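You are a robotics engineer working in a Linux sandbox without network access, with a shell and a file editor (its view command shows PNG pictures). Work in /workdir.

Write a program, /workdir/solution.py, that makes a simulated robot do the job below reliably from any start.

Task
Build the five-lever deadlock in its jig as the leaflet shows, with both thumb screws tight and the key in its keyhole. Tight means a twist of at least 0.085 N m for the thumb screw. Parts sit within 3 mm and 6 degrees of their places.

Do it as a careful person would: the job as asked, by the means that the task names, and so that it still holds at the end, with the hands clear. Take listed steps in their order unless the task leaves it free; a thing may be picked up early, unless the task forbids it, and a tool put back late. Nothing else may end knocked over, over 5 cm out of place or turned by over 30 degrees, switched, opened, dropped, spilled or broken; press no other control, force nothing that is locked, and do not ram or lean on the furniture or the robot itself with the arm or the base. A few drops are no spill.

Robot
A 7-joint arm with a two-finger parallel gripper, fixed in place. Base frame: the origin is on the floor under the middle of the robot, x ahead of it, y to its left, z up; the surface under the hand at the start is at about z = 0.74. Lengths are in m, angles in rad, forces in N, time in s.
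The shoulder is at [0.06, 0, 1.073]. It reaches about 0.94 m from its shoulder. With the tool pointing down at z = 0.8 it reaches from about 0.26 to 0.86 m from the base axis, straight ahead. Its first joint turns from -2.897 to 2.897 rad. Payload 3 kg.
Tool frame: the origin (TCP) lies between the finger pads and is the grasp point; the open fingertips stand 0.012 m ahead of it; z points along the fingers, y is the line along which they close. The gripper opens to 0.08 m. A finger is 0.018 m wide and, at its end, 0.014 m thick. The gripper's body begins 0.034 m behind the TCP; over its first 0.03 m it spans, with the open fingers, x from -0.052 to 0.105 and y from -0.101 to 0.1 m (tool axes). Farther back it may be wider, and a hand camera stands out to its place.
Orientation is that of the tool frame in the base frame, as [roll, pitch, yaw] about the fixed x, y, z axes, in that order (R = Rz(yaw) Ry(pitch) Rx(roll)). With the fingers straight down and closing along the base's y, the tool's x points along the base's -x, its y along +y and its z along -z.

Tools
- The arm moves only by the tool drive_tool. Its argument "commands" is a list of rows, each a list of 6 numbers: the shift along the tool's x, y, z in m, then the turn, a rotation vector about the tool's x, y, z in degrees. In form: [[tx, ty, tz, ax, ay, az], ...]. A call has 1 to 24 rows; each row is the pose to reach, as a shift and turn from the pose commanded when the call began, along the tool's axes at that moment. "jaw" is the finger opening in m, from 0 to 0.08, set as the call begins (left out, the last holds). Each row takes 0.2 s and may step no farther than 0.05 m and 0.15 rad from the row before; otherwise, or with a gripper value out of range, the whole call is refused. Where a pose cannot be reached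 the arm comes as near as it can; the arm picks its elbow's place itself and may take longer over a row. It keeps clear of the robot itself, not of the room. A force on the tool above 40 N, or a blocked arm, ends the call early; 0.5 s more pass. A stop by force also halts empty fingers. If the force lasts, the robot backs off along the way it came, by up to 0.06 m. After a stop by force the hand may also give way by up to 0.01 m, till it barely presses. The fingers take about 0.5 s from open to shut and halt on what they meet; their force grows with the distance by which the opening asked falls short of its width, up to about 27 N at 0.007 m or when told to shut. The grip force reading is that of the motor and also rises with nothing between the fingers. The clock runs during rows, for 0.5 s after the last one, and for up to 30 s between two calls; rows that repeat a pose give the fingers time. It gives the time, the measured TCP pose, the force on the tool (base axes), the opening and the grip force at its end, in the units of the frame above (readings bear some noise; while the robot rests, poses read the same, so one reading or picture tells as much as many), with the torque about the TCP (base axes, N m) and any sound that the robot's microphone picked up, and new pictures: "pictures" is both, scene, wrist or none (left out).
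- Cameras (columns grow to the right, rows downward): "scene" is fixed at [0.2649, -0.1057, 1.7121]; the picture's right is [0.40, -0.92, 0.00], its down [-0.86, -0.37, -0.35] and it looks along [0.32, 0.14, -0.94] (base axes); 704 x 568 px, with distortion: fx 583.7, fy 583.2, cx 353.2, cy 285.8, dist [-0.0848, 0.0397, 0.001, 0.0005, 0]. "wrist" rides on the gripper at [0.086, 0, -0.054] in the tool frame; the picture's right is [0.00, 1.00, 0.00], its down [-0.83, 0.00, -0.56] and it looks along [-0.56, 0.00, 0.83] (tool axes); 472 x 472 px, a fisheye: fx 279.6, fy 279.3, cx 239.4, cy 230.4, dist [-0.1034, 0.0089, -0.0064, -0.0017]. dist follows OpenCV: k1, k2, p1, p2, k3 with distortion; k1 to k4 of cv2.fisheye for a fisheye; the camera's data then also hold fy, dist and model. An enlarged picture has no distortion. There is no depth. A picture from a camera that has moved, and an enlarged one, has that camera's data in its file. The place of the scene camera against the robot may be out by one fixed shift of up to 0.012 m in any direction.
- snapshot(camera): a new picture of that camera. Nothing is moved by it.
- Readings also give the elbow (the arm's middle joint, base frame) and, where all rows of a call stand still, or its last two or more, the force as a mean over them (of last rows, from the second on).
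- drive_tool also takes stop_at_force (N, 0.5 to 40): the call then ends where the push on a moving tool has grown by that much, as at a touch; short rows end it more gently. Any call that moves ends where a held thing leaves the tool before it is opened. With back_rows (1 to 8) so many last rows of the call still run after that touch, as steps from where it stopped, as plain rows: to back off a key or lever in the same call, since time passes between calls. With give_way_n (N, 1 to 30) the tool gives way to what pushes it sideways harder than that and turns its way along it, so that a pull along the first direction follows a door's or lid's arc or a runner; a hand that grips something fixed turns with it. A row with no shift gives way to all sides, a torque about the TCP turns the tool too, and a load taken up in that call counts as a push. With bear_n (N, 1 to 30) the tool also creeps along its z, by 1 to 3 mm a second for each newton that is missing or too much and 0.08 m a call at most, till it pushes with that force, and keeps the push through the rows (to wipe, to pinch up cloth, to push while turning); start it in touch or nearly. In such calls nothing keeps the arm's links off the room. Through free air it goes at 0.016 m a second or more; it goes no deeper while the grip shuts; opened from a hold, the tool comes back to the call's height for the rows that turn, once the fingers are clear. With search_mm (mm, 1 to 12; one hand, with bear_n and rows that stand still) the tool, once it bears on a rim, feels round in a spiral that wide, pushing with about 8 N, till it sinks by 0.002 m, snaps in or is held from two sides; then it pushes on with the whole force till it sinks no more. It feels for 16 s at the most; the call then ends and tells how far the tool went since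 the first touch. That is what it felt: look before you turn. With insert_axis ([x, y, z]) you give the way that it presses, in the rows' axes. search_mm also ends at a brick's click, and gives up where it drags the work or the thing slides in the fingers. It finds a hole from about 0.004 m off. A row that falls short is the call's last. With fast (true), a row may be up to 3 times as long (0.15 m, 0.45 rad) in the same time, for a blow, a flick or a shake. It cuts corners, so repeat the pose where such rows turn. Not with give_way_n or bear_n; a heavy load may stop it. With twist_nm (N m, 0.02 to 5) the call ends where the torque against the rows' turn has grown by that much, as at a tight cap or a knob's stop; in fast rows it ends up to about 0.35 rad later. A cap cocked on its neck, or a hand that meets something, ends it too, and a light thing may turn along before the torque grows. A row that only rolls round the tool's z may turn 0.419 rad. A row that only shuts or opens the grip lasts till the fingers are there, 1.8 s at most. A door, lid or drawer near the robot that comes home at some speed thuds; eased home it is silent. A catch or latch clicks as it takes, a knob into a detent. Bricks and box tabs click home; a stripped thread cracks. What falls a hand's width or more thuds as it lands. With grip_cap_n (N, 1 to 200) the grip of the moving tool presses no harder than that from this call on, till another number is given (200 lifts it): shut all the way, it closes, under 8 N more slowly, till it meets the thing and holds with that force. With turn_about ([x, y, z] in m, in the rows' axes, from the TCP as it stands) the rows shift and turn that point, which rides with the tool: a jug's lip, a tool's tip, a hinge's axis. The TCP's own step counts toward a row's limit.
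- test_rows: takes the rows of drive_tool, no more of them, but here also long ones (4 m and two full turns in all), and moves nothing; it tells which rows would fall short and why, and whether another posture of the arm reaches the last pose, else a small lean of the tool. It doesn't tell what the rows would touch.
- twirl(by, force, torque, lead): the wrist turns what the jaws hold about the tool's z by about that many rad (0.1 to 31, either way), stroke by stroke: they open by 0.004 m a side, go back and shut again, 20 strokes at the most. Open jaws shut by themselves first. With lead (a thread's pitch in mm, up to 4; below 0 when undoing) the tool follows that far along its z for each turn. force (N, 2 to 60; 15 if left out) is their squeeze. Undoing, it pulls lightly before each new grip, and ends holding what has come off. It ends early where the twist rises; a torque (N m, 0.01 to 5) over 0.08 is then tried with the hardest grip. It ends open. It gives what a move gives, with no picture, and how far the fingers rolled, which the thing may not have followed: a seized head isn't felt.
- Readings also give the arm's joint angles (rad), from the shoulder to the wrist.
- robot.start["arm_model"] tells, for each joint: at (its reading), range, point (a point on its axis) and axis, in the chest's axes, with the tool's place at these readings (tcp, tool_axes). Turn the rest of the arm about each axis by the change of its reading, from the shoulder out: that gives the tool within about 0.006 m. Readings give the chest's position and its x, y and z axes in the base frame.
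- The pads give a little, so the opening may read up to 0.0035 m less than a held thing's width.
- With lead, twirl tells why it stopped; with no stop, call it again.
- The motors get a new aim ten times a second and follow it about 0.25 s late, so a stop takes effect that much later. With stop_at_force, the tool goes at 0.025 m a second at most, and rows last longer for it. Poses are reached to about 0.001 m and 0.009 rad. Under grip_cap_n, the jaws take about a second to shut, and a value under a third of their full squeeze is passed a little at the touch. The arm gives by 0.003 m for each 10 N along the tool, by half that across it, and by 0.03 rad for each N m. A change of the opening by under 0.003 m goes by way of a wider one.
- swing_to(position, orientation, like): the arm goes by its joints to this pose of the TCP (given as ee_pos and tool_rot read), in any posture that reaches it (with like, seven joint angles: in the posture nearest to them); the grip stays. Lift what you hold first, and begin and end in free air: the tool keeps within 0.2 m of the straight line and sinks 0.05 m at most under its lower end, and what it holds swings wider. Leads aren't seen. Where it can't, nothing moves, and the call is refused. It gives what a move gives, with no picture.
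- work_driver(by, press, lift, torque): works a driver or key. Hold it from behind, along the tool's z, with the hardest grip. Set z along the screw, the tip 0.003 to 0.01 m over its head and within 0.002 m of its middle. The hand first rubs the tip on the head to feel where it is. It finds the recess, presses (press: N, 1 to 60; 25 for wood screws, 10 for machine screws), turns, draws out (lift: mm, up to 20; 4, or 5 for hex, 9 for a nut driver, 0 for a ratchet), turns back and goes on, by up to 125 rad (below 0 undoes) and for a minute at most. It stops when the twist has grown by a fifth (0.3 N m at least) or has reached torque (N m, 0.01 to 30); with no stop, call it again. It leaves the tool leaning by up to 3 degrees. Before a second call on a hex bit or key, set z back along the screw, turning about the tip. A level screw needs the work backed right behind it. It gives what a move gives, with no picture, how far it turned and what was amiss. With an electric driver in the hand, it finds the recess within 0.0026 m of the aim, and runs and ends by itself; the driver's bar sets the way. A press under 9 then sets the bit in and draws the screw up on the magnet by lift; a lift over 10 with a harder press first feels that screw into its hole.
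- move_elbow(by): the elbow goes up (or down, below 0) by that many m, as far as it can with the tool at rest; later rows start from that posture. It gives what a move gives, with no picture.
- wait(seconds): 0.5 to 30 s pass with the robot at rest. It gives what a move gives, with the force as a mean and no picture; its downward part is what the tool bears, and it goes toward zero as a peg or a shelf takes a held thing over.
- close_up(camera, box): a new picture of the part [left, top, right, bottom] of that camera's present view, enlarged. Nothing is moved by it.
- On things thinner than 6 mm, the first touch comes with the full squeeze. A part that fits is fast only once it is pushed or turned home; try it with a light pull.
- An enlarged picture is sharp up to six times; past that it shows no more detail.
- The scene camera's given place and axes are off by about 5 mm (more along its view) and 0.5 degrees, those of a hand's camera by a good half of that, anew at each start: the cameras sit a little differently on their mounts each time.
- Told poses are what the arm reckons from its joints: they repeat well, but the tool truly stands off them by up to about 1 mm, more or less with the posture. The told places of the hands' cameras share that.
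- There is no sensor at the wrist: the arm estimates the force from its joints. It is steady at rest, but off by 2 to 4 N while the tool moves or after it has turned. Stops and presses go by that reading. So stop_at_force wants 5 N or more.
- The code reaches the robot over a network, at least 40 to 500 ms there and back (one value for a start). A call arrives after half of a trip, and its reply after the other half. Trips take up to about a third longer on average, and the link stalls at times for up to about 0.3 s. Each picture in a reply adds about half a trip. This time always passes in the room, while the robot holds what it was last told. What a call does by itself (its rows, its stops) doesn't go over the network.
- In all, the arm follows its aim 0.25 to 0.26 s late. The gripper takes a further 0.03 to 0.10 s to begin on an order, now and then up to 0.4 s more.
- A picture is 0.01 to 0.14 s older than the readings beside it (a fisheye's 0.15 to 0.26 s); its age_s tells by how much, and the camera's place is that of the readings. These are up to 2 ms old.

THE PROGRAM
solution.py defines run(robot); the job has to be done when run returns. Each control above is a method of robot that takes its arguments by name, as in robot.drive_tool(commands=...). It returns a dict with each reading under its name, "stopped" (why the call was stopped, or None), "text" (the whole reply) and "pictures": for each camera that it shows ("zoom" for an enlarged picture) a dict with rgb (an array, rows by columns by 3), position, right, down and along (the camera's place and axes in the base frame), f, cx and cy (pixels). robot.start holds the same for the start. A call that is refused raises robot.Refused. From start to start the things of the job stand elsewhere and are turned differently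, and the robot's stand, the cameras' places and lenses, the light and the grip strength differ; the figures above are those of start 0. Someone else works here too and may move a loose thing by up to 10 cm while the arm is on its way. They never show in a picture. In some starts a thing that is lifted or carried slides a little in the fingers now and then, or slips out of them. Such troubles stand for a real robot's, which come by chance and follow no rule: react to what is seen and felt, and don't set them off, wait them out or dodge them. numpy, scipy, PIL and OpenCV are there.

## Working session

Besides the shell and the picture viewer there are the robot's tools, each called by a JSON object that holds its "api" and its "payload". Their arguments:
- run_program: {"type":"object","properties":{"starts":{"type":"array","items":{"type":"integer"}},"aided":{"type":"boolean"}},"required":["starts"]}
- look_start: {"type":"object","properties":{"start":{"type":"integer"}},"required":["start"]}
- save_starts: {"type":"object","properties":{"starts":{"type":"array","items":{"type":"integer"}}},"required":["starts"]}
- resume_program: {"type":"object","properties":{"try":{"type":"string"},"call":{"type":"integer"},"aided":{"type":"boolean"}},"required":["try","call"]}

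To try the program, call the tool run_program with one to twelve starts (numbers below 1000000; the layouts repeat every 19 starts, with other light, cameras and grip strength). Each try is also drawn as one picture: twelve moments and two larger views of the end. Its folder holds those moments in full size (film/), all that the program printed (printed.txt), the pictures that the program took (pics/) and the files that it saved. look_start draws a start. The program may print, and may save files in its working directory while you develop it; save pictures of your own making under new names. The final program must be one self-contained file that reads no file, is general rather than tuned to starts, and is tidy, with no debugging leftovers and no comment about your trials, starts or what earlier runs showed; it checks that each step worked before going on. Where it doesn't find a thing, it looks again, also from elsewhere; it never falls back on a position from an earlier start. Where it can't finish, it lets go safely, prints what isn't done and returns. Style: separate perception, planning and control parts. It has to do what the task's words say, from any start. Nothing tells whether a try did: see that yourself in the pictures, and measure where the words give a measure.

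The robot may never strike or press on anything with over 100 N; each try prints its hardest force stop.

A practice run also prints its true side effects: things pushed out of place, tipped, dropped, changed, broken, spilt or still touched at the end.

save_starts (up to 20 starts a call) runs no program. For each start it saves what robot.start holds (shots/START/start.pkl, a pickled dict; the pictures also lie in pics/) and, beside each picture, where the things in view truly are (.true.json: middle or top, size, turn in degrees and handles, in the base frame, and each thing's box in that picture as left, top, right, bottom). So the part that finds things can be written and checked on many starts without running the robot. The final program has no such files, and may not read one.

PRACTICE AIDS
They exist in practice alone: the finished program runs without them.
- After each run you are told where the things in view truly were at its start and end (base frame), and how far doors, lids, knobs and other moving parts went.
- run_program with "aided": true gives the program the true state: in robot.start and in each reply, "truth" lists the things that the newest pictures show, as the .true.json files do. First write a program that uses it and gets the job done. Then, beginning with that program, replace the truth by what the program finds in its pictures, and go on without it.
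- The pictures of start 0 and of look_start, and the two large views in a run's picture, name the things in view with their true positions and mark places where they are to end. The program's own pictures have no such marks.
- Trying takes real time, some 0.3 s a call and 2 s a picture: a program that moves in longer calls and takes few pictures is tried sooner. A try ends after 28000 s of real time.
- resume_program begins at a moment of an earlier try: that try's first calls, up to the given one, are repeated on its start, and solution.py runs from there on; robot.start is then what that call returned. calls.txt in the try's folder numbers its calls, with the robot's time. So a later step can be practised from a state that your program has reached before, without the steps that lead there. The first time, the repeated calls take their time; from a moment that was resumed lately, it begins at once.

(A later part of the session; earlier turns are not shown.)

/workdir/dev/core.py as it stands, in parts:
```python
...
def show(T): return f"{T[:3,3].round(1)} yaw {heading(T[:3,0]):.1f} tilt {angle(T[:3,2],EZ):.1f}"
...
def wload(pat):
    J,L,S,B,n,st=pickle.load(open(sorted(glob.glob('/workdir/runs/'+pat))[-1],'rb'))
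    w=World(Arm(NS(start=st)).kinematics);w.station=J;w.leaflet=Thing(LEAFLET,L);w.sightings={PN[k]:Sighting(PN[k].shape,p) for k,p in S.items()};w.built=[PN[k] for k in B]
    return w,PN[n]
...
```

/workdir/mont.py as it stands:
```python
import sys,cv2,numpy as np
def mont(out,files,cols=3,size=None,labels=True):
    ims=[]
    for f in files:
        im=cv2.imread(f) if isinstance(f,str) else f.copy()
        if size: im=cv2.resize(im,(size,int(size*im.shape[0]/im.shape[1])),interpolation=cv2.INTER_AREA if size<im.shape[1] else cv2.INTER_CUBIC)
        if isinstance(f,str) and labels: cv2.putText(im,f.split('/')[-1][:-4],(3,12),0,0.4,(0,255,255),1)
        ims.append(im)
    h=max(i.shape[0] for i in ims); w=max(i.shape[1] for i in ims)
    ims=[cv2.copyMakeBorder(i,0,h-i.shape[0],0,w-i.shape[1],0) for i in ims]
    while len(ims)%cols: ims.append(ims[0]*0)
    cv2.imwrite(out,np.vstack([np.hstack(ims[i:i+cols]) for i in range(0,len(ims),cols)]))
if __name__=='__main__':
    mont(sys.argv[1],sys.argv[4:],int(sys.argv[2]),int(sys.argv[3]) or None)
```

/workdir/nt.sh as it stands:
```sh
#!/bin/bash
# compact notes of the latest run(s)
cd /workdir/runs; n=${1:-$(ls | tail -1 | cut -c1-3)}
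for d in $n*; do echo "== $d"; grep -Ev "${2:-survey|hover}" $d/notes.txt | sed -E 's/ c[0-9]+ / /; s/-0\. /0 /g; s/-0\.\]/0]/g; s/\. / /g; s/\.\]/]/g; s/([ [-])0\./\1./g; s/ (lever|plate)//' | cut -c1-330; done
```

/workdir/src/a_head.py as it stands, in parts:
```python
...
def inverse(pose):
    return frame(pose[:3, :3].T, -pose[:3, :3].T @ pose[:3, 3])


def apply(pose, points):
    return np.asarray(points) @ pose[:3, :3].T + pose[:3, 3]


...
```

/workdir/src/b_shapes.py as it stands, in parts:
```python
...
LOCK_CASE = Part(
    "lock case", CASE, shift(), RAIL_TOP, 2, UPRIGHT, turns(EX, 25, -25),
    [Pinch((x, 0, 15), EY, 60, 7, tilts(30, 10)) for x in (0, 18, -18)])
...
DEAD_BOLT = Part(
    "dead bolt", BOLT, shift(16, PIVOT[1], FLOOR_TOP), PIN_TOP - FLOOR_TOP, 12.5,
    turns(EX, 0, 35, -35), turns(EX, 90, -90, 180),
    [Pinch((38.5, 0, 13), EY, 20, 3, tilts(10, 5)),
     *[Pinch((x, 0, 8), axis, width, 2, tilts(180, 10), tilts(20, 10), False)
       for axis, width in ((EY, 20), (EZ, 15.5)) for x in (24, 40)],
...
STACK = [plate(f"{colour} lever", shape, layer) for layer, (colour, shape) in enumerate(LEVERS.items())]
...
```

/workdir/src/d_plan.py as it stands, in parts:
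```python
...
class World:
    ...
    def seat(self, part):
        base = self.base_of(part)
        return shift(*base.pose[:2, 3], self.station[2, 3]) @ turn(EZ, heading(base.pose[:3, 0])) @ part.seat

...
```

{"api": "run_program", "payload": {"starts": [1,40,45,46,48,49,51,52,53,54,55,56]}}

```text
start 1: the program ran to its end; ended at 1141 s after 608 calls; force stops 0; side effects: none; picture: runs/022_start1/film.png
truly, at the start (base frame, m): lock case middle [0.139, 0.525, 0.753], turned 161.0 degrees; bolt keep middle [0.448, 0.635, 0.75], turned 96.0 degrees; dead bolt middle [0.27, 0.532, 0.749], turned 105.0 degrees; red lever middle [0.514, 0.445, 0.759], turned -45.0 degrees; white lever middle [0.417, 0.454, 0.759], turned -46.0 degrees; blue lever middle [0.558, 0.489, 0.759], turned -45.0 degrees; black lever middle [0.462, 0.396, 0.758], turned -45.0 degrees; green lever middle [0.46, 0.499, 0.759], turned -45.0 degrees; spacer plate middle [0.49, 0.53, 0.754], turned -46.0 degrees; cover plate middle [0.277, 0.795, 0.759], turned -45.0 degrees; lever key middle [0.596, 0.516, 0.784], turned -45.0 degrees; thumb screw middle [0.382, 0.379, 0.75], turned -51.0 degrees; thumb screw middle [0.666, 0.599, 0.75], turned 24.0 degrees; contact rotor middle [0.484, 0.19, 0.757], turned -45.0 degrees; detent ring middle [0.444, 0.229, 0.752], turned -45.0 degrees; switch base middle [0.521, 0.142, 0.76], turned -33.0 degrees
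truly, at the end (base frame, m): lock case middle [0.335, 0.592, 0.763], turned -46.0 degrees; bolt keep middle [0.382, 0.545, 0.76], turned -45.0 degrees; dead bolt middle [0.351, 0.585, 0.761], turned -46.0 degrees; cover plate middle [0.335, 0.592, 0.772], turned -46.0 degrees; lever key middle [0.596, 0.516, 0.784], turned -45.0 degrees; thumb screw middle [0.322, 0.637, 0.772], turned -72.0 degrees; thumb screw middle [0.666, 0.599, 0.75], turned 24.0 degrees; rivet middle [0.092, 0.793, 0.765], turned -45.0 degrees; rivet middle [0.126, 0.827, 0.765], turned -45.0 degrees; deadlock leaflet middle [0.503, 0.849, 0.873], turned -46.0 degrees; face cap middle [0.502, 0.27, 0.753], turned -45.0 degrees; detent ring middle [0.444, 0.229, 0.752], turned -45.0 degrees; locking bar middle [0.058, 0.827, 0.76], turned -45.0 degrees
Stopped: the thumb screw 2 will not go in.
Not fitted: thumb screw 2, key.
sim 1141 s, cpu 440 s, 608 calls

start 40: the program ran to its end; ended at 1395 s after 788 calls; force stops 0; side effects: none; picture: runs/022_start40/film.png
truly, at the start (base frame, m): lock case middle [0.21, 0.638, 0.759], turned 159.0 degrees; bolt keep middle [0.524, 0.632, 0.75], turned 83.0 degrees; dead bolt middle [0.487, 0.752, 0.749], turned -30.0 degrees; red lever middle [0.585, 0.445, 0.759], turned -45.0 degrees; white lever middle [0.487, 0.455, 0.759], turned -45.0 degrees; blue lever middle [0.629, 0.489, 0.759], turned -45.0 degrees; black lever middle [0.541, 0.401, 0.759], turned -45.0 degrees; green lever middle [0.531, 0.499, 0.759], turned -45.0 degrees; spacer plate middle [0.572, 0.542, 0.759], turned -43.0 degrees; cover plate middle [0.344, 0.785, 0.759], turned -36.0 degrees; lever key middle [0.667, 0.515, 0.784], turned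 -45.0 degrees; thumb screw middle [0.355, 0.635, 0.761], turned -3.0 degrees; thumb screw middle [0.343, 0.428, 0.75], turned -145.0 degrees; detent ring middle [0.515, 0.229, 0.752], turned -45.0 degrees; face cap middle [0.573, 0.27, 0.753], turned -45.0 degrees; contact rotor middle [0.554, 0.19, 0.757], turned -45.0 degrees
truly, at the end (base frame, m): lock case middle [0.406, 0.593, 0.763], turned -46.0 degrees; bolt keep middle [0.453, 0.545, 0.76], turned -45.0 degrees; dead bolt middle [0.421, 0.585, 0.761], turned -46.0 degrees; cover plate middle [0.406, 0.592, 0.772], turned -46.0 degrees; lever key middle [0.393, 0.58, 0.787], turned -46.0 degrees; thumb screw middle [0.393, 0.637, 0.772], turned -81.0 degrees; thumb screw middle [0.419, 0.549, 0.772], turned 175.0 degrees; rivet middle [0.163, 0.793, 0.765], turned -45.0 degrees; rivet middle [0.197, 0.827, 0.765], turned -45.0 degrees; deadlock leaflet middle [0.597, 0.845, 0.873], turned -43.0 degrees; face cap middle [0.573, 0.27, 0.753], turned -45.0 degrees; detent ring middle [0.515, 0.229, 0.752], turned -45.0 degrees; locking bar middle [0.129, 0.827, 0.76], turned -45.0 degrees
The lock is built.
sim 1395 s, cpu 112 s, 788 calls

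start 45: the program ran to its end; ended at 1661 s after 810 calls; force stops 0; side effects: none; picture: runs/022_start45/film.png
truly, at the start (base frame, m): lock case middle [0.482, 0.205, 0.758], turned -21.0 degrees; bolt keep middle [0.729, -0.056, 0.75], turned 173.0 degrees; dead bolt middle [0.496, 0.074, 0.754], turned -133.0 degrees; red lever middle [0.628, -0.249, 0.759], turned -90.0 degrees; white lever middle [0.566, -0.173, 0.759], turned -90.0 degrees; blue lever middle [0.69, -0.249, 0.759], turned -90.0 degrees; black lever middle [0.566, -0.249, 0.759], turned -90.0 degrees; green lever middle [0.618, -0.164, 0.758], turned -83.0 degrees; spacer plate middle [0.67, -0.158, 0.749], turned -90.0 degrees; cover plate middle [0.708, 0.166, 0.759], turned -90.0 degrees; lever key middle [0.736, -0.257, 0.784], turned -90.0 degrees; thumb screw middle [0.585, 0.007, 0.761], turned -13.0 degrees; thumb screw middle [0.511, 0.005, 0.75], turned -52.0 degrees; detent ring middle [0.426, -0.352, 0.752], turned -90.0 degrees; contact rotor middle [0.426, -0.408, 0.757], turned -90.0 degrees; switch base middle [0.419, -0.468, 0.76], turned -78.0 degrees
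truly, at the end (base frame, m): lock case middle [0.606, -0.018, 0.763], turned -91.0 degrees; bolt keep middle [0.606, -0.085, 0.76], turned -90.0 degrees; dead bolt middle [0.612, -0.034, 0.761], turned -90.0 degrees; spacer plate middle [0.612, -0.013, 0.769], turned -90.0 degrees; cover plate middle [0.606, -0.018, 0.772], turned -91.0 degrees; lever key middle [0.588, -0.018, 0.786], turned -91.0 degrees; thumb screw middle [0.629, 0.022, 0.772], turned -43.0 degrees; thumb screw middle [0.584, -0.059, 0.772], turned -82.0 degrees; rivet middle [0.576, 0.295, 0.765], turned -90.0 degrees; deadlock leaflet middle [0.878, -0.096, 0.873], turned -92.0 degrees; rivet middle [0.624, 0.295, 0.765], turned -90.0 degrees; face cap middle [0.496, -0.364, 0.753], turned -90.0 degrees; detent ring middle [0.426, -0.352, 0.752], turned -90.0 degrees; locking bar middle [0.576, 0.343, 0.76], turned -90.0 degrees
The lock is built.
sim 1661 s, cpu 114 s, 810 calls

start 46: the program ran to its end; ended at 1387 s after 683 calls; force stops 0; side effects: none; picture: runs/022_start46/film.png
truly, at the start (base frame, m): lock case middle [0.183, 0.599, 0.753], turned -91.0 degrees; bolt keep middle [0.282, 0.5, 0.75], turned -150.0 degrees; dead bolt middle [0.436, 0.765, 0.753], turned 177.0 degrees; red lever middle [0.549, 0.48, 0.759], turned -45.0 degrees; white lever middle [0.447, 0.493, 0.759], turned -45.0 degrees; blue lever middle [0.593, 0.524, 0.759], turned -45.0 degrees; black lever middle [0.503, 0.435, 0.759], turned -46.0 degrees; green lever middle [0.496, 0.534, 0.759], turned -45.0 degrees; spacer plate middle [0.549, 0.595, 0.749], turned -47.0 degrees; cover plate middle [0.311, 0.821, 0.759], turned -46.0 degrees; lever key middle [0.631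, 0.551, 0.784], turned -45.0 degrees; thumb screw middle [0.414, 0.632, 0.757], turned 135.0 degrees; thumb screw middle [0.463, 0.653, 0.75], turned -18.0 degrees
truly, at the end (base frame, m): lock case middle [0.371, 0.629, 0.763], turned -45.0 degrees; bolt keep middle [0.418, 0.581, 0.76], turned -45.0 degrees; dead bolt middle [0.386, 0.622, 0.761], turned -45.0 degrees; spacer plate middle [0.371, 0.636, 0.769], turned -46.0 degrees; cover plate middle [0.358, 0.826, 0.755], turned -64.0 degrees; lever key middle [0.631, 0.551, 0.784], turned -45.0 degrees; thumb screw middle [0.361, 0.44, 0.747], turned 134.0 degrees; thumb screw middle [0.504, 0.659, 0.747], turned 171.0 degrees; rivet middle [0.128, 0.828, 0.765], turned -45.0 degrees; rivet middle [0.162, 0.862, 0.765], turned -45.0 degrees; deadlock leaflet middle [0.559, 0.873, 0.873], turned -42.0 degrees; face cap middle [0.537, 0.306, 0.753], turned -45.0 degrees; detent ring middle [0.479, 0.265, 0.752], turned -45.0 degrees; locking bar middle [0.094, 0.862, 0.76], turned -45.0 degrees
Stopped: the cover plate will not go in.
Not fitted: cover plate, thumb screw 1, thumb screw 2, key.
sim 1387 s, cpu 687 s, 683 calls

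start 48: the program ran to its end; ended at 778 s after 418 calls; force stops 0; side effects: none; picture: runs/022_start48/film.png
truly, at the start (base frame, m): lock case middle [0.528, 0.126, 0.761], turned 19.0 degrees; bolt keep middle [0.413, 0.22, 0.75], turned 116.0 degrees; dead bolt middle [0.766, 0.039, 0.749], turned 151.0 degrees; red lever middle [0.624, -0.193, 0.759], turned -95.0 degrees; white lever middle [0.566, -0.125, 0.759], turned -90.0 degrees; blue lever middle [0.69, -0.199, 0.759], turned -90.0 degrees; black lever middle [0.566, -0.199, 0.759], turned -90.0 degrees; green lever middle [0.625, -0.11, 0.759], turned -92.0 degrees; spacer plate middle [0.688, -0.123, 0.759], turned -90.0 degrees; cover plate middle [0.708, 0.216, 0.759], turned -90.0 degrees; lever key middle [0.736, -0.207, 0.784], turned -90.0 degrees; thumb screw middle [0.616, 0.0, 0.761], turned -72.0 degrees; thumb screw middle [0.624, -0.044, 0.761], turned -58.0 degrees; rivet middle [0.576, 0.345, 0.765], turned -90.0 degrees; locking bar middle [0.576, 0.393, 0.76], turned -90.0 degrees; rivet middle [0.624, 0.345, 0.765], turned -90.0 degrees
truly, at the end (base frame, m): lock case middle [0.547, 0.034, 0.762], turned -98.0 degrees; bolt keep middle [0.605, -0.036, 0.76], turned -90.0 degrees; dead bolt middle [0.55, 0.017, 0.761], turned -98.0 degrees; red lever middle [0.556, 0.037, 0.758], turned -100.0 degrees; white lever middle [0.555, 0.037, 0.76], turned -100.0 degrees; blue lever middle [0.553, 0.037, 0.762], turned -103.0 degrees; black lever middle [0.566, -0.199, 0.759], turned -90.0 degrees; green lever middle [0.625, -0.11, 0.759], turned -92.0 degrees; spacer plate middle [0.688, -0.123, 0.759], turned -90.0 degrees; cover plate middle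 [0.708, 0.216, 0.759], turned -90.0 degrees; lever key middle [0.736, -0.207, 0.784], turned -90.0 degrees; thumb screw middle [0.472, 0.006, 0.75], turned -96.0 degrees; thumb screw middle [0.486, -0.043, 0.751], turned -78.0 degrees; rivet middle [0.576, 0.345, 0.765], turned -90.0 degrees; rivet middle [0.624, 0.345, 0.765], turned -90.0 degrees; face cap middle [0.496, -0.314, 0.753], turned -90.0 degrees
Stopped: the blue lever cannot be found.
Not fitted: blue lever, black lever, green lever, spacer plate, cover plate, thumb screw 1, thumb screw 2, key.
sim 778 s, cpu 167 s, 418 calls

start 49: the program ran to its end; ended at 573 s after 348 calls; force stops 1, the hardest at 40 N; side effects: none; picture: runs/022_start49/film.png
truly, at the start (base frame, m): lock case middle [0.294, 0.616, 0.761], turned 151.0 degrees; bolt keep middle [0.385, 0.458, 0.75], turned -175.0 degrees; dead bolt middle [0.291, 0.749, 0.757], turned -61.0 degrees; red lever middle [0.616, 0.408, 0.759], turned -49.0 degrees; white lever middle [0.524, 0.421, 0.759], turned -46.0 degrees; blue lever middle [0.664, 0.454, 0.759], turned -45.0 degrees; black lever middle [0.576, 0.366, 0.759], turned -45.0 degrees; green lever middle [0.566, 0.463, 0.759], turned -45.0 degrees; spacer plate middle [0.613, 0.507, 0.759], turned -46.0 degrees; cover plate middle [0.383, 0.76, 0.759], turned -45.0 degrees; lever key middle [0.702, 0.48, 0.784], turned -45.0 degrees; thumb screw middle [0.371, 0.676, 0.758], turned 13.0 degrees; thumb screw middle [0.6, 0.633, 0.75], turned 47.0 degrees; rivet middle [0.198, 0.757, 0.765], turned -45.0 degrees; locking bar middle [0.164, 0.791, 0.76], turned -45.0 degrees; lock cylinder middle [0.13, 0.825, 0.758], turned -45.0 degrees
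truly, at the end (base frame, m): lock case middle [0.44, 0.557, 0.763], turned -45.0 degrees; bolt keep middle [0.488, 0.509, 0.76], turned -45.0 degrees; dead bolt middle [0.456, 0.55, 0.761], turned -44.0 degrees; red lever middle [0.443, 0.566, 0.757], turned -46.0 degrees; white lever middle [0.443, 0.566, 0.759], turned -46.0 degrees; blue lever middle [0.448, 0.567, 0.761], turned -68.0 degrees; black lever middle [0.576, 0.366, 0.759], turned -45.0 degrees; green lever middle [0.566, 0.463, 0.759], turned -45.0 degrees; spacer plate middle [0.613, 0.507, 0.759], turned -46.0 degrees; cover plate middle [0.383, 0.76, 0.759], turned -45.0 degrees; lever key middle [0.702, 0.48, 0.784], turned -45.0 degrees; thumb screw middle [0.371, 0.676, 0.758], turned 13.0 degrees; thumb screw middle [0.6, 0.633, 0.75], turned 47.0 degrees; rivet middle [0.198, 0.757, 0.765], turned -45.0 degrees; rivet middle [0.232, 0.791, 0.765], turned -45.0 degrees; face cap middle [0.608, 0.235, 0.753], turned -45.0 degrees
Stopped: the blue lever will not go in.
Not fitted: blue lever, black lever, green lever, spacer plate, cover plate, thumb screw 1, thumb screw 2, key.
sim 572 s, cpu 123 s, 348 calls

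start 51: the program ran to its end; ended at 1174 s after 700 calls; force stops 0; side effects: none; picture: runs/022_start51/film.png
truly, at the start (base frame, m): lock case middle [0.732, 0.119, 0.753], turned 36.0 degrees; bolt keep middle [0.493, 0.128, 0.75], turned 55.0 degrees; dead bolt middle [0.605, 0.329, 0.757], turned 48.0 degrees; red lever middle [0.628, -0.099, 0.759], turned -90.0 degrees; white lever middle [0.566, -0.023, 0.759], turned -90.0 degrees; blue lever middle [0.69, -0.099, 0.759], turned -90.0 degrees; black lever middle [0.566, -0.099, 0.759], turned -90.0 degrees; green lever middle [0.618, -0.023, 0.758], turned -90.0 degrees; spacer plate middle [0.686, -0.018, 0.759], turned -78.0 degrees; cover plate middle [0.708, 0.316, 0.759], turned -90.0 degrees; lever key middle [0.736, -0.107, 0.784], turned -90.0 degrees; thumb screw middle [0.604, 0.251, 0.758], turned -87.0 degrees; thumb screw middle [0.633, 0.145, 0.761], turned -59.0 degrees; detent ring middle [0.426, -0.202, 0.752], turned -90.0 degrees; face cap middle [0.496, -0.214, 0.753], turned -90.0 degrees; rivet middle [0.576, 0.445, 0.765], turned -90.0 degrees
truly, at the end (base frame, m): lock case middle [0.606, 0.132, 0.763], turned -91.0 degrees; bolt keep middle [0.605, 0.065, 0.76], turned -90.0 degrees; dead bolt middle [0.612, 0.116, 0.761], turned -91.0 degrees; spacer plate middle [0.612, 0.137, 0.769], turned -92.0 degrees; cover plate middle [0.606, 0.133, 0.772], turned -91.0 degrees; lever key middle [0.588, 0.133, 0.786], turned -91.0 degrees; thumb screw middle [0.585, 0.092, 0.772], turned -114.0 degrees; thumb screw middle [0.629, 0.173, 0.772], turned -87.0 degrees; rivet middle [0.576, 0.445, 0.765], turned -90.0 degrees; rivet middle [0.624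, 0.445, 0.765], turned -90.0 degrees; deadlock leaflet middle [0.919, 0.146, 0.873], turned -87.0 degrees; face cap middle [0.496, -0.214, 0.753], turned -90.0 degrees; detent ring middle [0.426, -0.202, 0.752], turned -90.0 degrees; locking bar middle [0.576, 0.493, 0.76], turned -90.0 degrees
The lock is built.
sim 1174 s, cpu 94 s, 700 calls

start 52: the program ran to its end; ended at 520 s after 284 calls; force stops 3, the hardest at 40 N; side effects: none; picture: runs/022_start52/film.png
truly, at the start (base frame, m): lock case middle [0.331, 0.535, 0.76], turned -174.0 degrees; bolt keep middle [0.621, 0.538, 0.75], turned -152.0 degrees; dead bolt middle [0.536, 0.487, 0.758], turned -160.0 degrees; red lever middle [0.691, 0.339, 0.759], turned -45.0 degrees; white lever middle [0.586, 0.356, 0.759], turned -46.0 degrees; blue lever middle [0.73, 0.381, 0.759], turned -43.0 degrees; black lever middle [0.647, 0.295, 0.759], turned -45.0 degrees; green lever middle [0.635, 0.389, 0.759], turned -49.0 degrees; spacer plate middle [0.678, 0.435, 0.759], turned -50.0 degrees; cover plate middle [0.454, 0.689, 0.759], turned -45.0 degrees; lever key middle [0.773, 0.409, 0.784], turned -45.0 degrees; thumb screw middle [0.557, 0.606, 0.75], turned -71.0 degrees; thumb screw middle [0.406, 0.411, 0.75], turned -53.0 degrees; detent ring middle [0.621, 0.123, 0.752], turned -45.0 degrees; contact rotor middle [0.66, 0.083, 0.757], turned -45.0 degrees; face cap middle [0.679, 0.164, 0.753], turned -45.0 degrees
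truly, at the end (base frame, m): lock case middle [0.331, 0.535, 0.76], turned -174.0 degrees; bolt keep middle [0.621, 0.538, 0.75], turned -152.0 degrees; dead bolt middle [0.535, 0.488, 0.758], turned -166.0 degrees; red lever middle [0.691, 0.339, 0.759], turned -45.0 degrees; white lever middle [0.586, 0.356, 0.759], turned -46.0 degrees; blue lever middle [0.73, 0.381, 0.759], turned -43.0 degrees; black lever middle [0.647, 0.295, 0.759], turned -45.0 degrees; green lever middle [0.635, 0.389, 0.759], turned -49.0 degrees; spacer plate middle [0.678, 0.435, 0.759], turned -50.0 degrees; cover plate middle [0.454, 0.689, 0.759], turned -45.0 degrees; lever key middle [0.773, 0.409, 0.784], turned -45.0 degrees; thumb screw middle [0.557, 0.606, 0.75], turned -71.0 degrees; thumb screw middle [0.406, 0.411, 0.75], turned -53.0 degrees; rivet middle [0.269, 0.687, 0.765], turned -45.0 degrees; rivet middle [0.303, 0.721, 0.765], turned -45.0 degrees; deadlock leaflet middle [0.788, 0.628, 0.873], turned -43.0 degrees
Stopped: the lock case will not go in.
Not fitted: lock case, bolt keep, dead bolt, red lever, white lever, blue lever, black lever, green lever, spacer plate, cover plate, thumb screw 1, thumb screw 2, key.
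sim 520 s, cpu 52 s, 284 calls

start 53: the program ran to its end; ended at 1602 s after 839 calls; force stops 0; side effects: none; picture: runs/022_start53/film.png
truly, at the start (base frame, m): lock case middle [0.338, 0.298, 0.753], turned 158.0 degrees; bolt keep middle [0.199, 0.579, 0.755], turned 83.0 degrees; dead bolt middle [0.312, 0.61, 0.757], turned -64.0 degrees; red lever middle [0.62, 0.339, 0.759], turned -45.0 degrees; white lever middle [0.522, 0.349, 0.759], turned -45.0 degrees; blue lever middle [0.664, 0.383, 0.759], turned -45.0 degrees; black lever middle [0.576, 0.295, 0.759], turned -45.0 degrees; green lever middle [0.566, 0.393, 0.759], turned -45.0 degrees; spacer plate middle [0.601, 0.44, 0.759], turned -48.0 degrees; cover plate middle [0.377, 0.696, 0.759], turned -45.0 degrees; lever key middle [0.702, 0.41, 0.784], turned -45.0 degrees; thumb screw middle [0.295, 0.553, 0.758], turned -76.0 degrees; thumb screw middle [0.473, 0.485, 0.761], turned 86.0 degrees; rivet middle [0.198, 0.687, 0.765], turned -45.0 degrees; rivet middle [0.232, 0.721, 0.765], turned -45.0 degrees; locking bar middle [0.164, 0.721, 0.76], turned -45.0 degrees
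truly, at the end (base frame, m): lock case middle [0.44, 0.487, 0.763], turned -45.0 degrees; bolt keep middle [0.488, 0.439, 0.76], turned -44.0 degrees; dead bolt middle [0.455, 0.479, 0.761], turned -45.0 degrees; cover plate middle [0.441, 0.487, 0.772], turned -45.0 degrees; lever key middle [0.428, 0.474, 0.786], turned -45.0 degrees; thumb screw middle [0.427, 0.531, 0.772], turned -96.0 degrees; thumb screw middle [0.454, 0.443, 0.772], turned 76.0 degrees; deadlock leaflet middle [0.649, 0.671, 0.873], turned -44.0 degrees; rivet middle [0.198, 0.687, 0.765], turned -45.0 degrees; rivet middle [0.232, 0.721, 0.765], turned -45.0 degrees; face cap middle [0.608, 0.164, 0.753], turned -45.0 degrees; detent ring middle [0.55, 0.123, 0.752], turned -45.0 degrees; locking bar middle [0.164, 0.721, 0.76], turned -45.0 degrees
The lock is built.
sim 1602 s, cpu 174 s, 839 calls

start 54: the program ran to its end; ended at 1890 s after 929 calls; force stops 0; side effects: none; picture: runs/022_start54/film.png
truly, at the start (base frame, m): lock case middle [0.275, 0.652, 0.761], turned 53.0 degrees; bolt keep middle [0.466, 0.597, 0.75], turned 4.0 degrees; dead bolt middle [0.282, 0.488, 0.753], turned -67.0 degrees; red lever middle [0.585, 0.374, 0.759], turned -45.0 degrees; white lever middle [0.487, 0.384, 0.759], turned -45.0 degrees; blue lever middle [0.629, 0.418, 0.759], turned -45.0 degrees; black lever middle [0.541, 0.33, 0.759], turned -45.0 degrees; green lever middle [0.524, 0.428, 0.759], turned -52.0 degrees; spacer plate middle [0.562, 0.476, 0.759], turned -45.0 degrees; cover plate middle [0.348, 0.724, 0.759], turned -45.0 degrees; lever key middle [0.667, 0.445, 0.784], turned -45.0 degrees; thumb screw middle [0.316, 0.573, 0.758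], turned 78.0 degrees; thumb screw middle [0.437, 0.511, 0.761], turned -19.0 degrees; detent ring middle [0.515, 0.158, 0.752], turned -45.0 degrees; contact rotor middle [0.554, 0.119, 0.757], turned -45.0 degrees; face cap middle [0.573, 0.199, 0.753], turned -45.0 degrees
truly, at the end (base frame, m): lock case middle [0.406, 0.522, 0.763], turned -46.0 degrees; bolt keep middle [0.453, 0.474, 0.76], turned -44.0 degrees; dead bolt middle [0.421, 0.514, 0.761], turned -46.0 degrees; cover plate middle [0.405, 0.522, 0.772], turned -46.0 degrees; lever key middle [0.667, 0.445, 0.784], turned -45.0 degrees; thumb screw middle [0.445, 0.464, 0.763], turned -147.0 degrees; thumb screw middle [0.393, 0.567, 0.772], turned -33.0 degrees; rivet middle [0.163, 0.722, 0.765], turned -45.0 degrees; rivet middle [0.197, 0.756, 0.765], turned -45.0 degrees; face cap middle [0.573, 0.199, 0.753], turned -45.0 degrees; deadlock leaflet middle [0.621, 0.758, 0.873], turned -44.0 degrees; detent ring middle [0.515, 0.158, 0.752], turned -45.0 degrees; locking bar middle [0.129, 0.756, 0.76], turned -45.0 degrees
Stopped: the thumb screw 2 will not go in.
Not fitted: thumb screw 2, key.
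sim 1890 s, cpu 1309 s, 929 calls

start 55: the program ran to its end; ended at 1688 s after 871 calls; force stops 0; side effects: none; picture: runs/022_start55/film.png
truly, at the start (base frame, m): lock case middle [0.35, 0.446, 0.753], turned -45.0 degrees; bolt keep middle [0.577, 0.567, 0.75], turned 157.0 degrees; dead bolt middle [0.476, 0.606, 0.758], turned -38.0 degrees; red lever middle [0.656, 0.374, 0.759], turned -45.0 degrees; white lever middle [0.558, 0.384, 0.759], turned -45.0 degrees; blue lever middle [0.699, 0.418, 0.759], turned -45.0 degrees; black lever middle [0.608, 0.328, 0.759], turned -43.0 degrees; green lever middle [0.602, 0.428, 0.759], turned -45.0 degrees; spacer plate middle [0.638, 0.474, 0.759], turned -58.0 degrees; cover plate middle [0.419, 0.724, 0.759], turned -45.0 degrees; lever key middle [0.737, 0.445, 0.784], turned -45.0 degrees; thumb screw middle [0.443, 0.538, 0.761], turned -66.0 degrees; thumb screw middle [0.687, 0.543, 0.75], turned 6.0 degrees; detent ring middle [0.585, 0.158, 0.752], turned -45.0 degrees; contact rotor middle [0.625, 0.119, 0.757], turned -45.0 degrees; face cap middle [0.643, 0.199, 0.753], turned -45.0 degrees
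truly, at the end (base frame, m): lock case middle [0.477, 0.522, 0.763], turned -46.0 degrees; bolt keep middle [0.524, 0.474, 0.76], turned -45.0 degrees; dead bolt middle [0.492, 0.514, 0.761], turned -46.0 degrees; cover plate middle [0.477, 0.522, 0.772], turned -46.0 degrees; lever key middle [0.463, 0.509, 0.786], turned -46.0 degrees; thumb screw middle [0.464, 0.566, 0.772], turned -79.0 degrees; thumb screw middle [0.49, 0.478, 0.772], turned -18.0 degrees; rivet middle [0.234, 0.722, 0.765], turned -45.0 degrees; rivet middle [0.268, 0.756, 0.765], turned -45.0 degrees; deadlock leaflet middle [0.718, 0.707, 0.873], turned -42.0 degrees; face cap middle [0.643, 0.199, 0.753], turned -45.0 degrees; detent ring middle [0.585, 0.158, 0.752], turned -45.0 degrees; locking bar middle [0.2, 0.756, 0.76], turned -45.0 degrees
The lock is built.
sim 1688 s, cpu 111 s, 871 calls

start 56: the program ran to its end; ended at 488 s after 289 calls; force stops 4, the hardest at 40 N; side effects: none; picture: runs/022_start56/film.png
truly, at the start (base frame, m): lock case middle [0.476, 0.014, 0.753], turned -37.0 degrees; bolt keep middle [0.45, -0.086, 0.75], turned -8.0 degrees; dead bolt middle [0.67, -0.071, 0.758], turned 28.0 degrees; red lever middle [0.628, -0.249, 0.759], turned -90.0 degrees; white lever middle [0.563, -0.174, 0.759], turned -87.0 degrees; blue lever middle [0.69, -0.249, 0.759], turned -90.0 degrees; black lever middle [0.566, -0.249, 0.759], turned -90.0 degrees; green lever middle [0.625, -0.165, 0.759], turned -75.0 degrees; spacer plate middle [0.685, -0.17, 0.759], turned -94.0 degrees; cover plate middle [0.698, 0.163, 0.759], turned -88.0 degrees; lever key middle [0.736, -0.257, 0.784], turned -90.0 degrees; thumb screw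 middle [0.583, 0.05, 0.761], turned -180.0 degrees; thumb screw middle [0.654, 0.076, 0.758], turned 151.0 degrees; rivet middle [0.576, 0.295, 0.765], turned -90.0 degrees; rivet middle [0.624, 0.295, 0.765], turned -90.0 degrees; locking bar middle [0.576, 0.343, 0.76], turned -90.0 degrees
truly, at the end (base frame, m): lock case middle [0.607, -0.018, 0.763], turned -90.0 degrees; bolt keep middle [0.45, -0.086, 0.75], turned -8.0 degrees; dead bolt middle [0.672, -0.071, 0.759], turned 26.0 degrees; red lever middle [0.628, -0.249, 0.759], turned -90.0 degrees; white lever middle [0.563, -0.174, 0.759], turned -87.0 degrees; blue lever middle [0.69, -0.249, 0.759], turned -90.0 degrees; black lever middle [0.566, -0.249, 0.759], turned -90.0 degrees; green lever middle [0.625, -0.165, 0.759], turned -75.0 degrees; spacer plate middle [0.685, -0.17, 0.759], turned -94.0 degrees; cover plate middle [0.698, 0.163, 0.759], turned -88.0 degrees; lever key middle [0.736, -0.257, 0.784], turned -90.0 degrees; thumb screw middle [0.583, 0.05, 0.761], turned -180.0 degrees; thumb screw middle [0.654, 0.076, 0.758], turned 151.0 degrees; rivet middle [0.576, 0.295, 0.765], turned -90.0 degrees; rivet middle [0.624, 0.295, 0.765], turned -90.0 degrees; deadlock leaflet middle [0.914, 0.017, 0.873], turned -93.0 degrees
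Stopped: the hand cannot be got free.
Not fitted: bolt keep, dead bolt, red lever, white lever, blue lever, black lever, green lever, spacer plate, cover plate, thumb screw 1, thumb screw 2, key.
sim 488 s, cpu 48 s, 289 calls
```

```bash
cd /workdir; ./nt.sh 022 "survey|hover|in hand|gripped|above|inspect|base|seat|down|PLAN|jig|offset|waggle" | cut -c1-150 | sed -E 's/^[0-9]+ //' | uniq -c | sed -E 's/^ +1 //; s/ +/ /g'
```

```text
== 022_start1
twirl h4.98 1.66 True err[.5 -.3 -.4][.2 .4 -88.4] F[.7 -.1 -2.6] gap 22.1
MISHAP there is no free way for the hand
 2 MISHAP the hand cannot get at the thumb screw 2
 4 MISHAP there is no free way for the hand
MISHAP the hand cannot get at the thumb screw 2
MISHAP there is no free way for the hand
== 022_start40
MISHAP the fingers cannot get at the dead bolt
MISHAP the dead bolt sits too awkwardly in the fingers
MISHAP the fingers cannot get at the dead bolt
twirl h4.23 2.15 True err[.7 -.2 -.6][-.2 -.7 -73.1] F[-.6 .1 .8] gap 22.4
twirl h4.47 1.70 True err[.1 -.2 -1][0 -.1 -54.5] F[-.9 -1.3 2.1] gap 22.0
== 022_start45
STOPPED drive_tool stopped in row 7: the held thing left the tool; the commanded pose is F[1.4, -.7, .5]
MISHAP stopped in row 7: the held thing left the tool; the commanded pose is now the measured one
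STOPPED drive_tool stopped in row 9: the held thing left the tool; the commanded pose is F[1.0, -2.1, -1.1]
MISHAP stopped in row 9: the held thing left the tool; the commanded pose is now the measured one
around green e0.70 f0.95 [93.8 16 1.5] y-2.1 t9.3
twirl h4.36 1.78 True err[.5 -.9 -.6][-.4 -.7 -81.7] F[0 0 -.2] gap 21.8
twirl h4.59 2.40 False err[-1 -.4 -1.8][-.3 0 157.1] F[-2 -3.9 -2.1] gap 22.1
twirl h0.40 1.08 True err[.4 -.8 -.9][-.1 0 -68] F[.2 -.3 -.2] gap 21.8
== 022_start46
STOPPED drive_tool stopped in row 12: the held thing left the tool; the commanded pose is F[-1.5, 3.0, -2.1]
MISHAP stopped in row 12: the held thing left the tool; the commanded pose is now the measured one
around dead bolt e0.67 f0.95 [-17.2 101.6 -9.5] y149.9 t0.1
STOPPED drive_tool stopped in row 12: the held thing left the tool; the commanded pose is F[-.5, 1.8, -2.7]
MISHAP stopped in row 12: the held thing left the tool; the commanded pose is now the measured one
STOPPED drive_tool stopped in row 4: the held thing left the tool; the commanded pose is F[.4, .8, -.1]
MISHAP stopped in row 4: the held thing left the tool; the commanded pose is now the measured one
around spacer e0.78 f0.95 [36.5 45.7 -1.5] y177.7 t65.0
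MISHAP the cover sits too awkwardly in the fingers
STOPPED drive_tool stopped in row 5: the held thing left the tool; the commanded pose is F[-.4, 1.7, -3.3]
MISHAP stopped in row 5: the held thing left the tool; the commanded pose is now the measured one
around cover e0.62 f0.92 [-148 131.7 4.7] y-19.0 t18.6
 7 MISHAP the hand cannot get at the cover
== 022_start48
MISHAP the dead bolt sits too awkwardly in the fingers
STOPPED drive_tool stopped in row 2: the held thing left the tool; the commanded pose is F[-.4, .1, -1.0]
MISHAP the fingers have missed the blue
around blue e0.62 f0.89 [-27.1 -40.2 4.8] y-4.5 t80.7
== 022_start49
STOPPED drive_tool stopped in row 3: the force on the tool passed its limit at 40 N (the F[.6, 2.3, -8.2]
MISHAP stopped in row 3: the force on the tool passed its limit at 40 N (the readings are from after the stop); the commanded pose is now the measu
 3 MISHAP the fingers cannot get at the blue
MISHAP the fingers have missed the blue
 3 MISHAP the hand cannot get at the blue
== 022_start51
twirl h3.97 2.22 True err[1.5 .5 -.9][-.1 -.4 -100.3] F[-.3 -.3 -.9] gap 21.5
twirl h4.06 1.99 True err[1.8 -.4 0][-.8 -.1 179.9] F[-2.9 -1 -.5] gap 21.8
== 022_start52
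STOPPED drive_tool stopped in row 6: the held thing left the tool; the commanded pose is F[-.9, -7.0, 14.2]
MISHAP stopped in row 6: the held thing left the tool; the commanded pose is now the measured one
STOPPED drive_tool stopped in row 7: the force on the tool passed its limit at 40 N (the F[-1.3, 1.4, 1.2]
MISHAP stopped in row 7: the force on the tool passed its limit at 40 N (the readings are from after the stop); the commanded pose is now the measu
MISHAP the dead bolt is still caught
STOPPED drive_tool stopped in row 5: the held thing left the tool; the commanded pose is F[3.5, .1, .5]
MISHAP stopped in row 5: the held thing left the tool; the commanded pose is now the measured one
STOPPED drive_tool stopped in row 2: the force on the tool passed its limit at 40 N (the F[1.8, 1.0, -.5]
STOPPED drive_tool stopped in row 4: the held thing left the tool; the commanded pose is F[2.4, -1.3, .0]
MISHAP stopped in row 4: the held thing left the tool; the commanded pose is now the measured one
MISHAP the dead bolt is still caught
STOPPED drive_tool stopped in row 4: the held thing left the tool; the commanded pose is F[.8, -1.1, 1.0]
MISHAP stopped in row 4: the held thing left the tool; the commanded pose is now the measured one
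STOPPED drive_tool stopped in row 4: the held thing left the tool; the commanded pose is F[1.9, 1.7, 1.0]
MISHAP stopped in row 4: the held thing left the tool; the commanded pose is now the measured one
STOPPED drive_tool stopped in row 5: the force on the tool passed its limit at 40 N (the F[-.6, -4.1, 4.0]
MISHAP stopped in row 5: the force on the tool passed its limit at 40 N (the readings are from after the stop); the commanded pose is now the measu
== 022_start53
MISHAP the hand cannot get at the spacer
around spacer e0.85 f0.74 [131.2 85.9 0] y-4.1 t5.4
twirl h4.62 1.57 True err[1 -1.2 -.4][0 0 -104.8] F[1.3 1.7 1.9] gap 22.2
twirl h4.52 1.86 True err[.6 -1.2 -1.3][-.4 -.1 -55] F[-.1 2 .7] gap 21.9
MISHAP the key does not go in
== 022_start54
STOPPED drive_tool stopped in row 7: the held thing left the tool; the commanded pose is F[.6, -1.1, -1.7]
MISHAP stopped in row 7: the held thing left the tool; the commanded pose is now the measured one
STOPPED drive_tool stopped in row 8: the held thing left the tool; the commanded pose is F[3.5, -2.7, -4.1]
MISHAP stopped in row 8: the held thing left the tool; the commanded pose is now the measured one
around dead bolt e0.58 f0.90 [-68.1 -91.7 -.8] y11.4 t79.7
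MISHAP the dead bolt sits too awkwardly in the fingers
STOPPED drive_tool stopped in row 13: the held thing left the tool; the commanded pose is F[4.1, -1.2, -1.9]
around dead bolt e0.62 f0.93 [-91.2 -75.3 -.6] y-4.2 t10.4
 3 MISHAP the dead bolt sits too awkwardly in the fingers
twirl h4.05 2.10 True err[1.8 -.5 -.4][0 0 -68.4] F[2.3 .9 -4.2] gap 21.4
MISHAP the fingers cannot get at the thumb screw 2
 5 MISHAP the hand cannot get at the thumb screw 2
== 022_start55
MISHAP the bolt keep is no longer where it was
around bolt keep e0.53 f0.71 [-12.2 150 -10.7] y-156.2 t0.6
MISHAP the bolt keep sits too awkwardly in the fingers
STOPPED drive_tool stopped in row 7: the held thing left the tool; the commanded pose is F[2.4, -1.7, -.1]
MISHAP stopped in row 7: the held thing left the tool; the commanded pose is now the measured one
twirl h4.22 2.32 False err[-.2 -.8 -.5][-.1 -.3 -86.5] F[1.8 -1.8 0] gap 21.7
twirl h0.40 1.78 True err[.3 .3 0][-.2 -.3 -112.5] F[-.6 -.1 .8] gap 21.7
twirl h4.48 1.84 True err[.3 .4 .2][.1 0 -133.1] F[1.1 -1.4 -.1] gap 21.7
== 022_start56
 2 MISHAP the dead bolt is still caught
STOPPED drive_tool stopped in row 7: the held thing left the tool; the commanded pose is F[2.1, -2.5, 1.0]
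MISHAP stopped in row 7: the held thing left the tool; the commanded pose is now the measured one
 2 MISHAP the dead bolt is still caught
STOPPED drive_tool stopped in row 3: the force on the tool passed its limit at 40 N (the F[2.0, 1.4, 1.9]
MISHAP stopped in row 3: the force on the tool passed its limit at 40 N (the readings are from after the stop); the commanded pose is now the measu
STOPPED drive_tool stopped in row 18: the held thing left the tool; the commanded pose is F[1.6, 1.9, .3]
MISHAP stopped in row 18: the held thing left the tool; the commanded pose is now the measured one
STOPPED drive_tool stopped in row 1: the force on the tool passed its limit at 40 N (the F[4.2, -.9, 4.1]
STOPPED drive_tool stopped in row 2: the force on the tool passed its limit at 40 N (the F[3.1, -1.3, 2.4]
STOPPED drive_tool stopped in row 1: the force on the tool passed its limit at 40 N (the F[-1.2, -1.0, 2.2]
```

```bash
cd /workdir && cat > n1.sh <<'E'
#!/bin/bash
# ./n1.sh RUN from-regex count [exclude]
cd /workdir/runs; grep -m1 -A${3:-30} -E "$2" $1/notes.txt | grep -Ev "${4:-^zzz}" | sed -E 's/-0\. /0 /g; s/-0\.\]/0]/g; s/\. / /g; s/\.\]/]/g; s/([ [-])0\./\1./g; s/ (lever|plate|thumb|dead)//; s/drive_tool stopped in//; s/; the commanded pose is( now the measured one)?//' | cut -c1-150
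E
chmod +x n1.sh; ./n1.sh 022_start48 "PLAN blue" 26; echo; ./n1.sh 022_start49 "PLAN blue" 24
```

```text
98 c317 PLAN blue to [-27 6 10] p0 cost12 o9 f13.3 t24/24 y90/90
99 c320 hover blue e0.86 f0.96 d[-.2 -.1 -.1][0 0 .1]
100 c332 gripped err[.2 0 .2][.2 .5 .1] F[2.1 2.9 2.1] gap 23.0
101 c334 in hand blue e0.84 f0.96 d[-.1 -.1 -.1][-.2 -.3 -.4]
102 c336 in hand blue e0.81 f0.97 d[.1 0 -.1][-.3 .1 -.1]
103 c337 base e0.62 f0.93 d[.2 -.3 0][0 0 0]
104 c346 above err[-.1 0 16.9][0 0 -.2] F[1 .4 1.3] gap 23.0
105 c349 down 12.8 False err[0 -.6 12.6][0 0 .4] F[.7 .8 1.5] gap 23.0
106 c350 in hand blue e0.85 f0.96 d[0 0 0][-.3 -.1 -.1]
107 c356 inspect blue e0.84 f0.94 [-26.1 5.5 12.4] y0.5 t11.0
108 c356 PLAN blue to [135 -42 8] p36 cost48 o9 f2.3 t17/15 y92/90
109 c359 hover blue e0.86 f0.95 d[.3 0 .1][0 .1 0]
110 c370 gripped err[0 -2.8 -1.5][-.6 -.2 -.3] F[1.4 -5.3 2.2] gap 11.8
111 c370 MISHAP the fingers have missed the blue
112 c376 inspect blue e0.05 f0.00 [-26.3 13.5 16.5] y-4.2 t8.8
113 c380 around blue e0.62 f0.89 [-27.1 -40.2 4.8] y-4.5 t80.7
114 c384 inspect blue e0.41 f0.76 [-26.8 -40.7 4.4] y-8.4 t87.4
115 c396 survey cover e0.84 f0.97 [-184.3 101.9 8.5] y0.2 t0.2
116 c396 survey blue e0.70 f0.93 [-25.6 -39.4 14.7] y-4.5 t96.2
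117 c396 survey green e0.82 f0.93 [120.5 18 6.9] y-1.5 t26.3
118 c396 survey black e0.83 f0.69 [209.2 -43 13.1] y-.1 t4.5
119 c396 survey spacer e0.81 f0.93 [133.9 83.5 3.9] y-1.4 t37.7
120 c396 survey screw 1 e0.97 f0.96 [25.9 -136.9 -24.9] y-.3 t7.0
121 c396 survey screw 2 e0.84 f0.97 [74.2 -120.4 -10.6] y0.9 t1.5
122 c396 survey key e0.58 f0.90 [238.8 130.1 -2.1] y0.1 t1.2
123 c400 inspect blue e0.39 f0.92 [-24.6 -38 5.7] y-7.2 t100.4
124 c412 survey cover e0.64 f0.96 [-184.1 102.4 8.5] y-180.0 t0.6

77 c232 PLAN blue to [-27 6 10] p0 cost13 o5 f13.6 t24/24 y90/90
78 c235 hover blue e0.82 f0.97 d[0 -.6 0][0 0 0]
79 c245 gripped err[0 .1 0][0 0 0] F[-.7 4.2 -8.2] gap 22.7
80 c247 in hand blue e0.82 f0.93 d[.2 -.2 0][.2 -.2 .3]
81 c249 in hand blue e0.80 f0.95 d[.2 0 -.2][.1 .1 .1]
82 c250 base e0.59 f0.87 d[0 0 -.3][0 0 0]
83 c255 above err[.1 0 16.5][.2 .1 0] F[-1.1 2.9 -7.8] gap 22.7
84 c257 down 13.9 False err[-.2 .4 14.1][.2 .1 0] F[-1.9 2.9 -6.9] gap 22.7
85 c258 in hand blue e0.81 f0.94 d[0 0 0][.2 -.1 .1]
86 c264 inspect blue e0.84 f0.96 [-26.8 5.5 12.8] y1.2 t13.4
87 c264 PLAN blue to [135 -42 8] p36 cost52 o9 f0.2 t5/18 y92/91
88 c267 hover blue e0.84 f0.89 d[1.1 -.4 0][0 0 0]
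89 c280 STOPPED  row 3: the force on the tool passed its limit at 40 N (the F[.6, 2.3, -8.2]
90 c280 MISHAP stopped in row 3: the force on the tool passed its limit at 40 N (the readings are from after the stop)
91 c286 inspect blue e0.79 f0.93 [-25 16.2 26.3] y-14.5 t17.8
92 c286 PLAN blue to [-27 6 10] p1 cost12 o14 f13.3 t14/4 y76/90
93 c289 hover blue e0.79 f0.96 d[.9 -.1 -.2][0 0 0]
94 c291 MISHAP the fingers cannot get at the blue
95 c296 inspect blue e0.80 f0.92 [-25.1 16.1 26.5] y-14.5 t17.7
96 c296 PLAN blue to [-27 6 10] p1 cost13 o14 f12.5 t22/4 y76/90
97 c299 hover blue e0.79 f0.96 d[1.4 0 -.4][0 0 0]
98 c301 MISHAP the fingers cannot get at the blue
99 c306 inspect blue e0.80 f0.93 [-25.2 16.2 26.2] y-14.5 t17.8
100 c306 PLAN blue to [-27 6 10] p1 cost15 o14 f13.3 t14/4 y-104/-90
101 c308 hover blue e0.84 f0.95 d[.1 .1 0][0 -.1 0]
```

```bash
cd /workdir && python mont.py pics/a.png 2 600 runs/022_start48/n107_*.jpg runs/022_start49/n086_*.jpg; cd dev; cat > t2.py <<'E'
from core import *
for r,n in (('022_start48',107),('022_start49',86)):
    w,p=wload(f'{r}/w{n:03d}*');C=inverse(w.seat(p)@inverse(p.seat))
    for q in (LOCK_CASE,DEAD_BOLT,*STACK[:3]): T=C@w.sightings[q].pose;print(q.name,show(T),T[2,:2],apply(T,(-4,0,0)) if q is DEAD_BOLT else '')
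E
python t2.py; grep -h "seat dead" ../runs/02*/notes.txt | cut -d' ' -f8-
```

```text
lock case [ 0.   0.  -0.1] yaw -0.0 tilt 0.0 [-0.  0.] 
dead bolt [14.7  6.   2.7] yaw -0.1 tilt 0.0 [ 0. -0.] [10.73  5.97  2.69]
red lever [-25.7   6.    5.8] yaw -2.9 tilt 0.0 [ 0. -0.] 
white lever [-25.5   6.4   8.3] yaw -0.0 tilt 0.0 [-0.  0.] 
blue lever [-25.5   5.7  12.4] yaw 0.2 tilt 11.0 [ 0.19 -0.04] 
lock case [0.  0.  0.2] yaw 0.0 tilt 0.0 [-0.  0.] 
dead bolt [13.5  6.1  1.8] yaw 0.4 tilt 0.0 [-0.  0.] [9.54 6.08 1.85]
red lever [-26.    5.4   5.9] yaw -1.4 tilt 0.0 [-0.  0.] 
white lever [-26.1   6.2   8.3] yaw 0.1 tilt 0.0 [-0.  0.] 
blue lever [-26.2   5.7  12.8] yaw 0.9 tilt 13.4 [ 0.2  -0.11] 
d[-0.1 0. 0.2][-0. 0. -0.1]
d[-0.9 0.2 -0.9][0. 0. 0.2]
d[0.8 -0.7 0.4][0. 0. 0.3]
d[0.1 0.2 -0.6][0. -0. 0.3]
d[0.7 -0.4 0.1][-0. -0. -0.2]
d[0.1 -0.2 0.2][0. -0. 0.1]
d[-0.5 0.6 -1.][0. 0. 1.]
d[-0. -0.2 0.4][-0. 0. -0.1]
d[-0.1 -0.2 0.5][-0. 0. 0.3]
d[-0.9 -0.3 0.4][0. 0. 0.1]
d[0.1 -0.7 -0.2][0. 0. -0.2]
d[-1.3 -0. 0.2][-0. -0. -0.1]
d[-2.5 0.1 -0.7][0. 0. 0.4]
d[-0.4 -0.2 0.2][0. 0. 0.2]
d[0.4 -0.2 0.1][0. 0. 0.2]
d[-0.5 0.6 -0.9][0. 0. 0.5]
d[0.2 -0.3 0.2][0. 0. 0.2]
```

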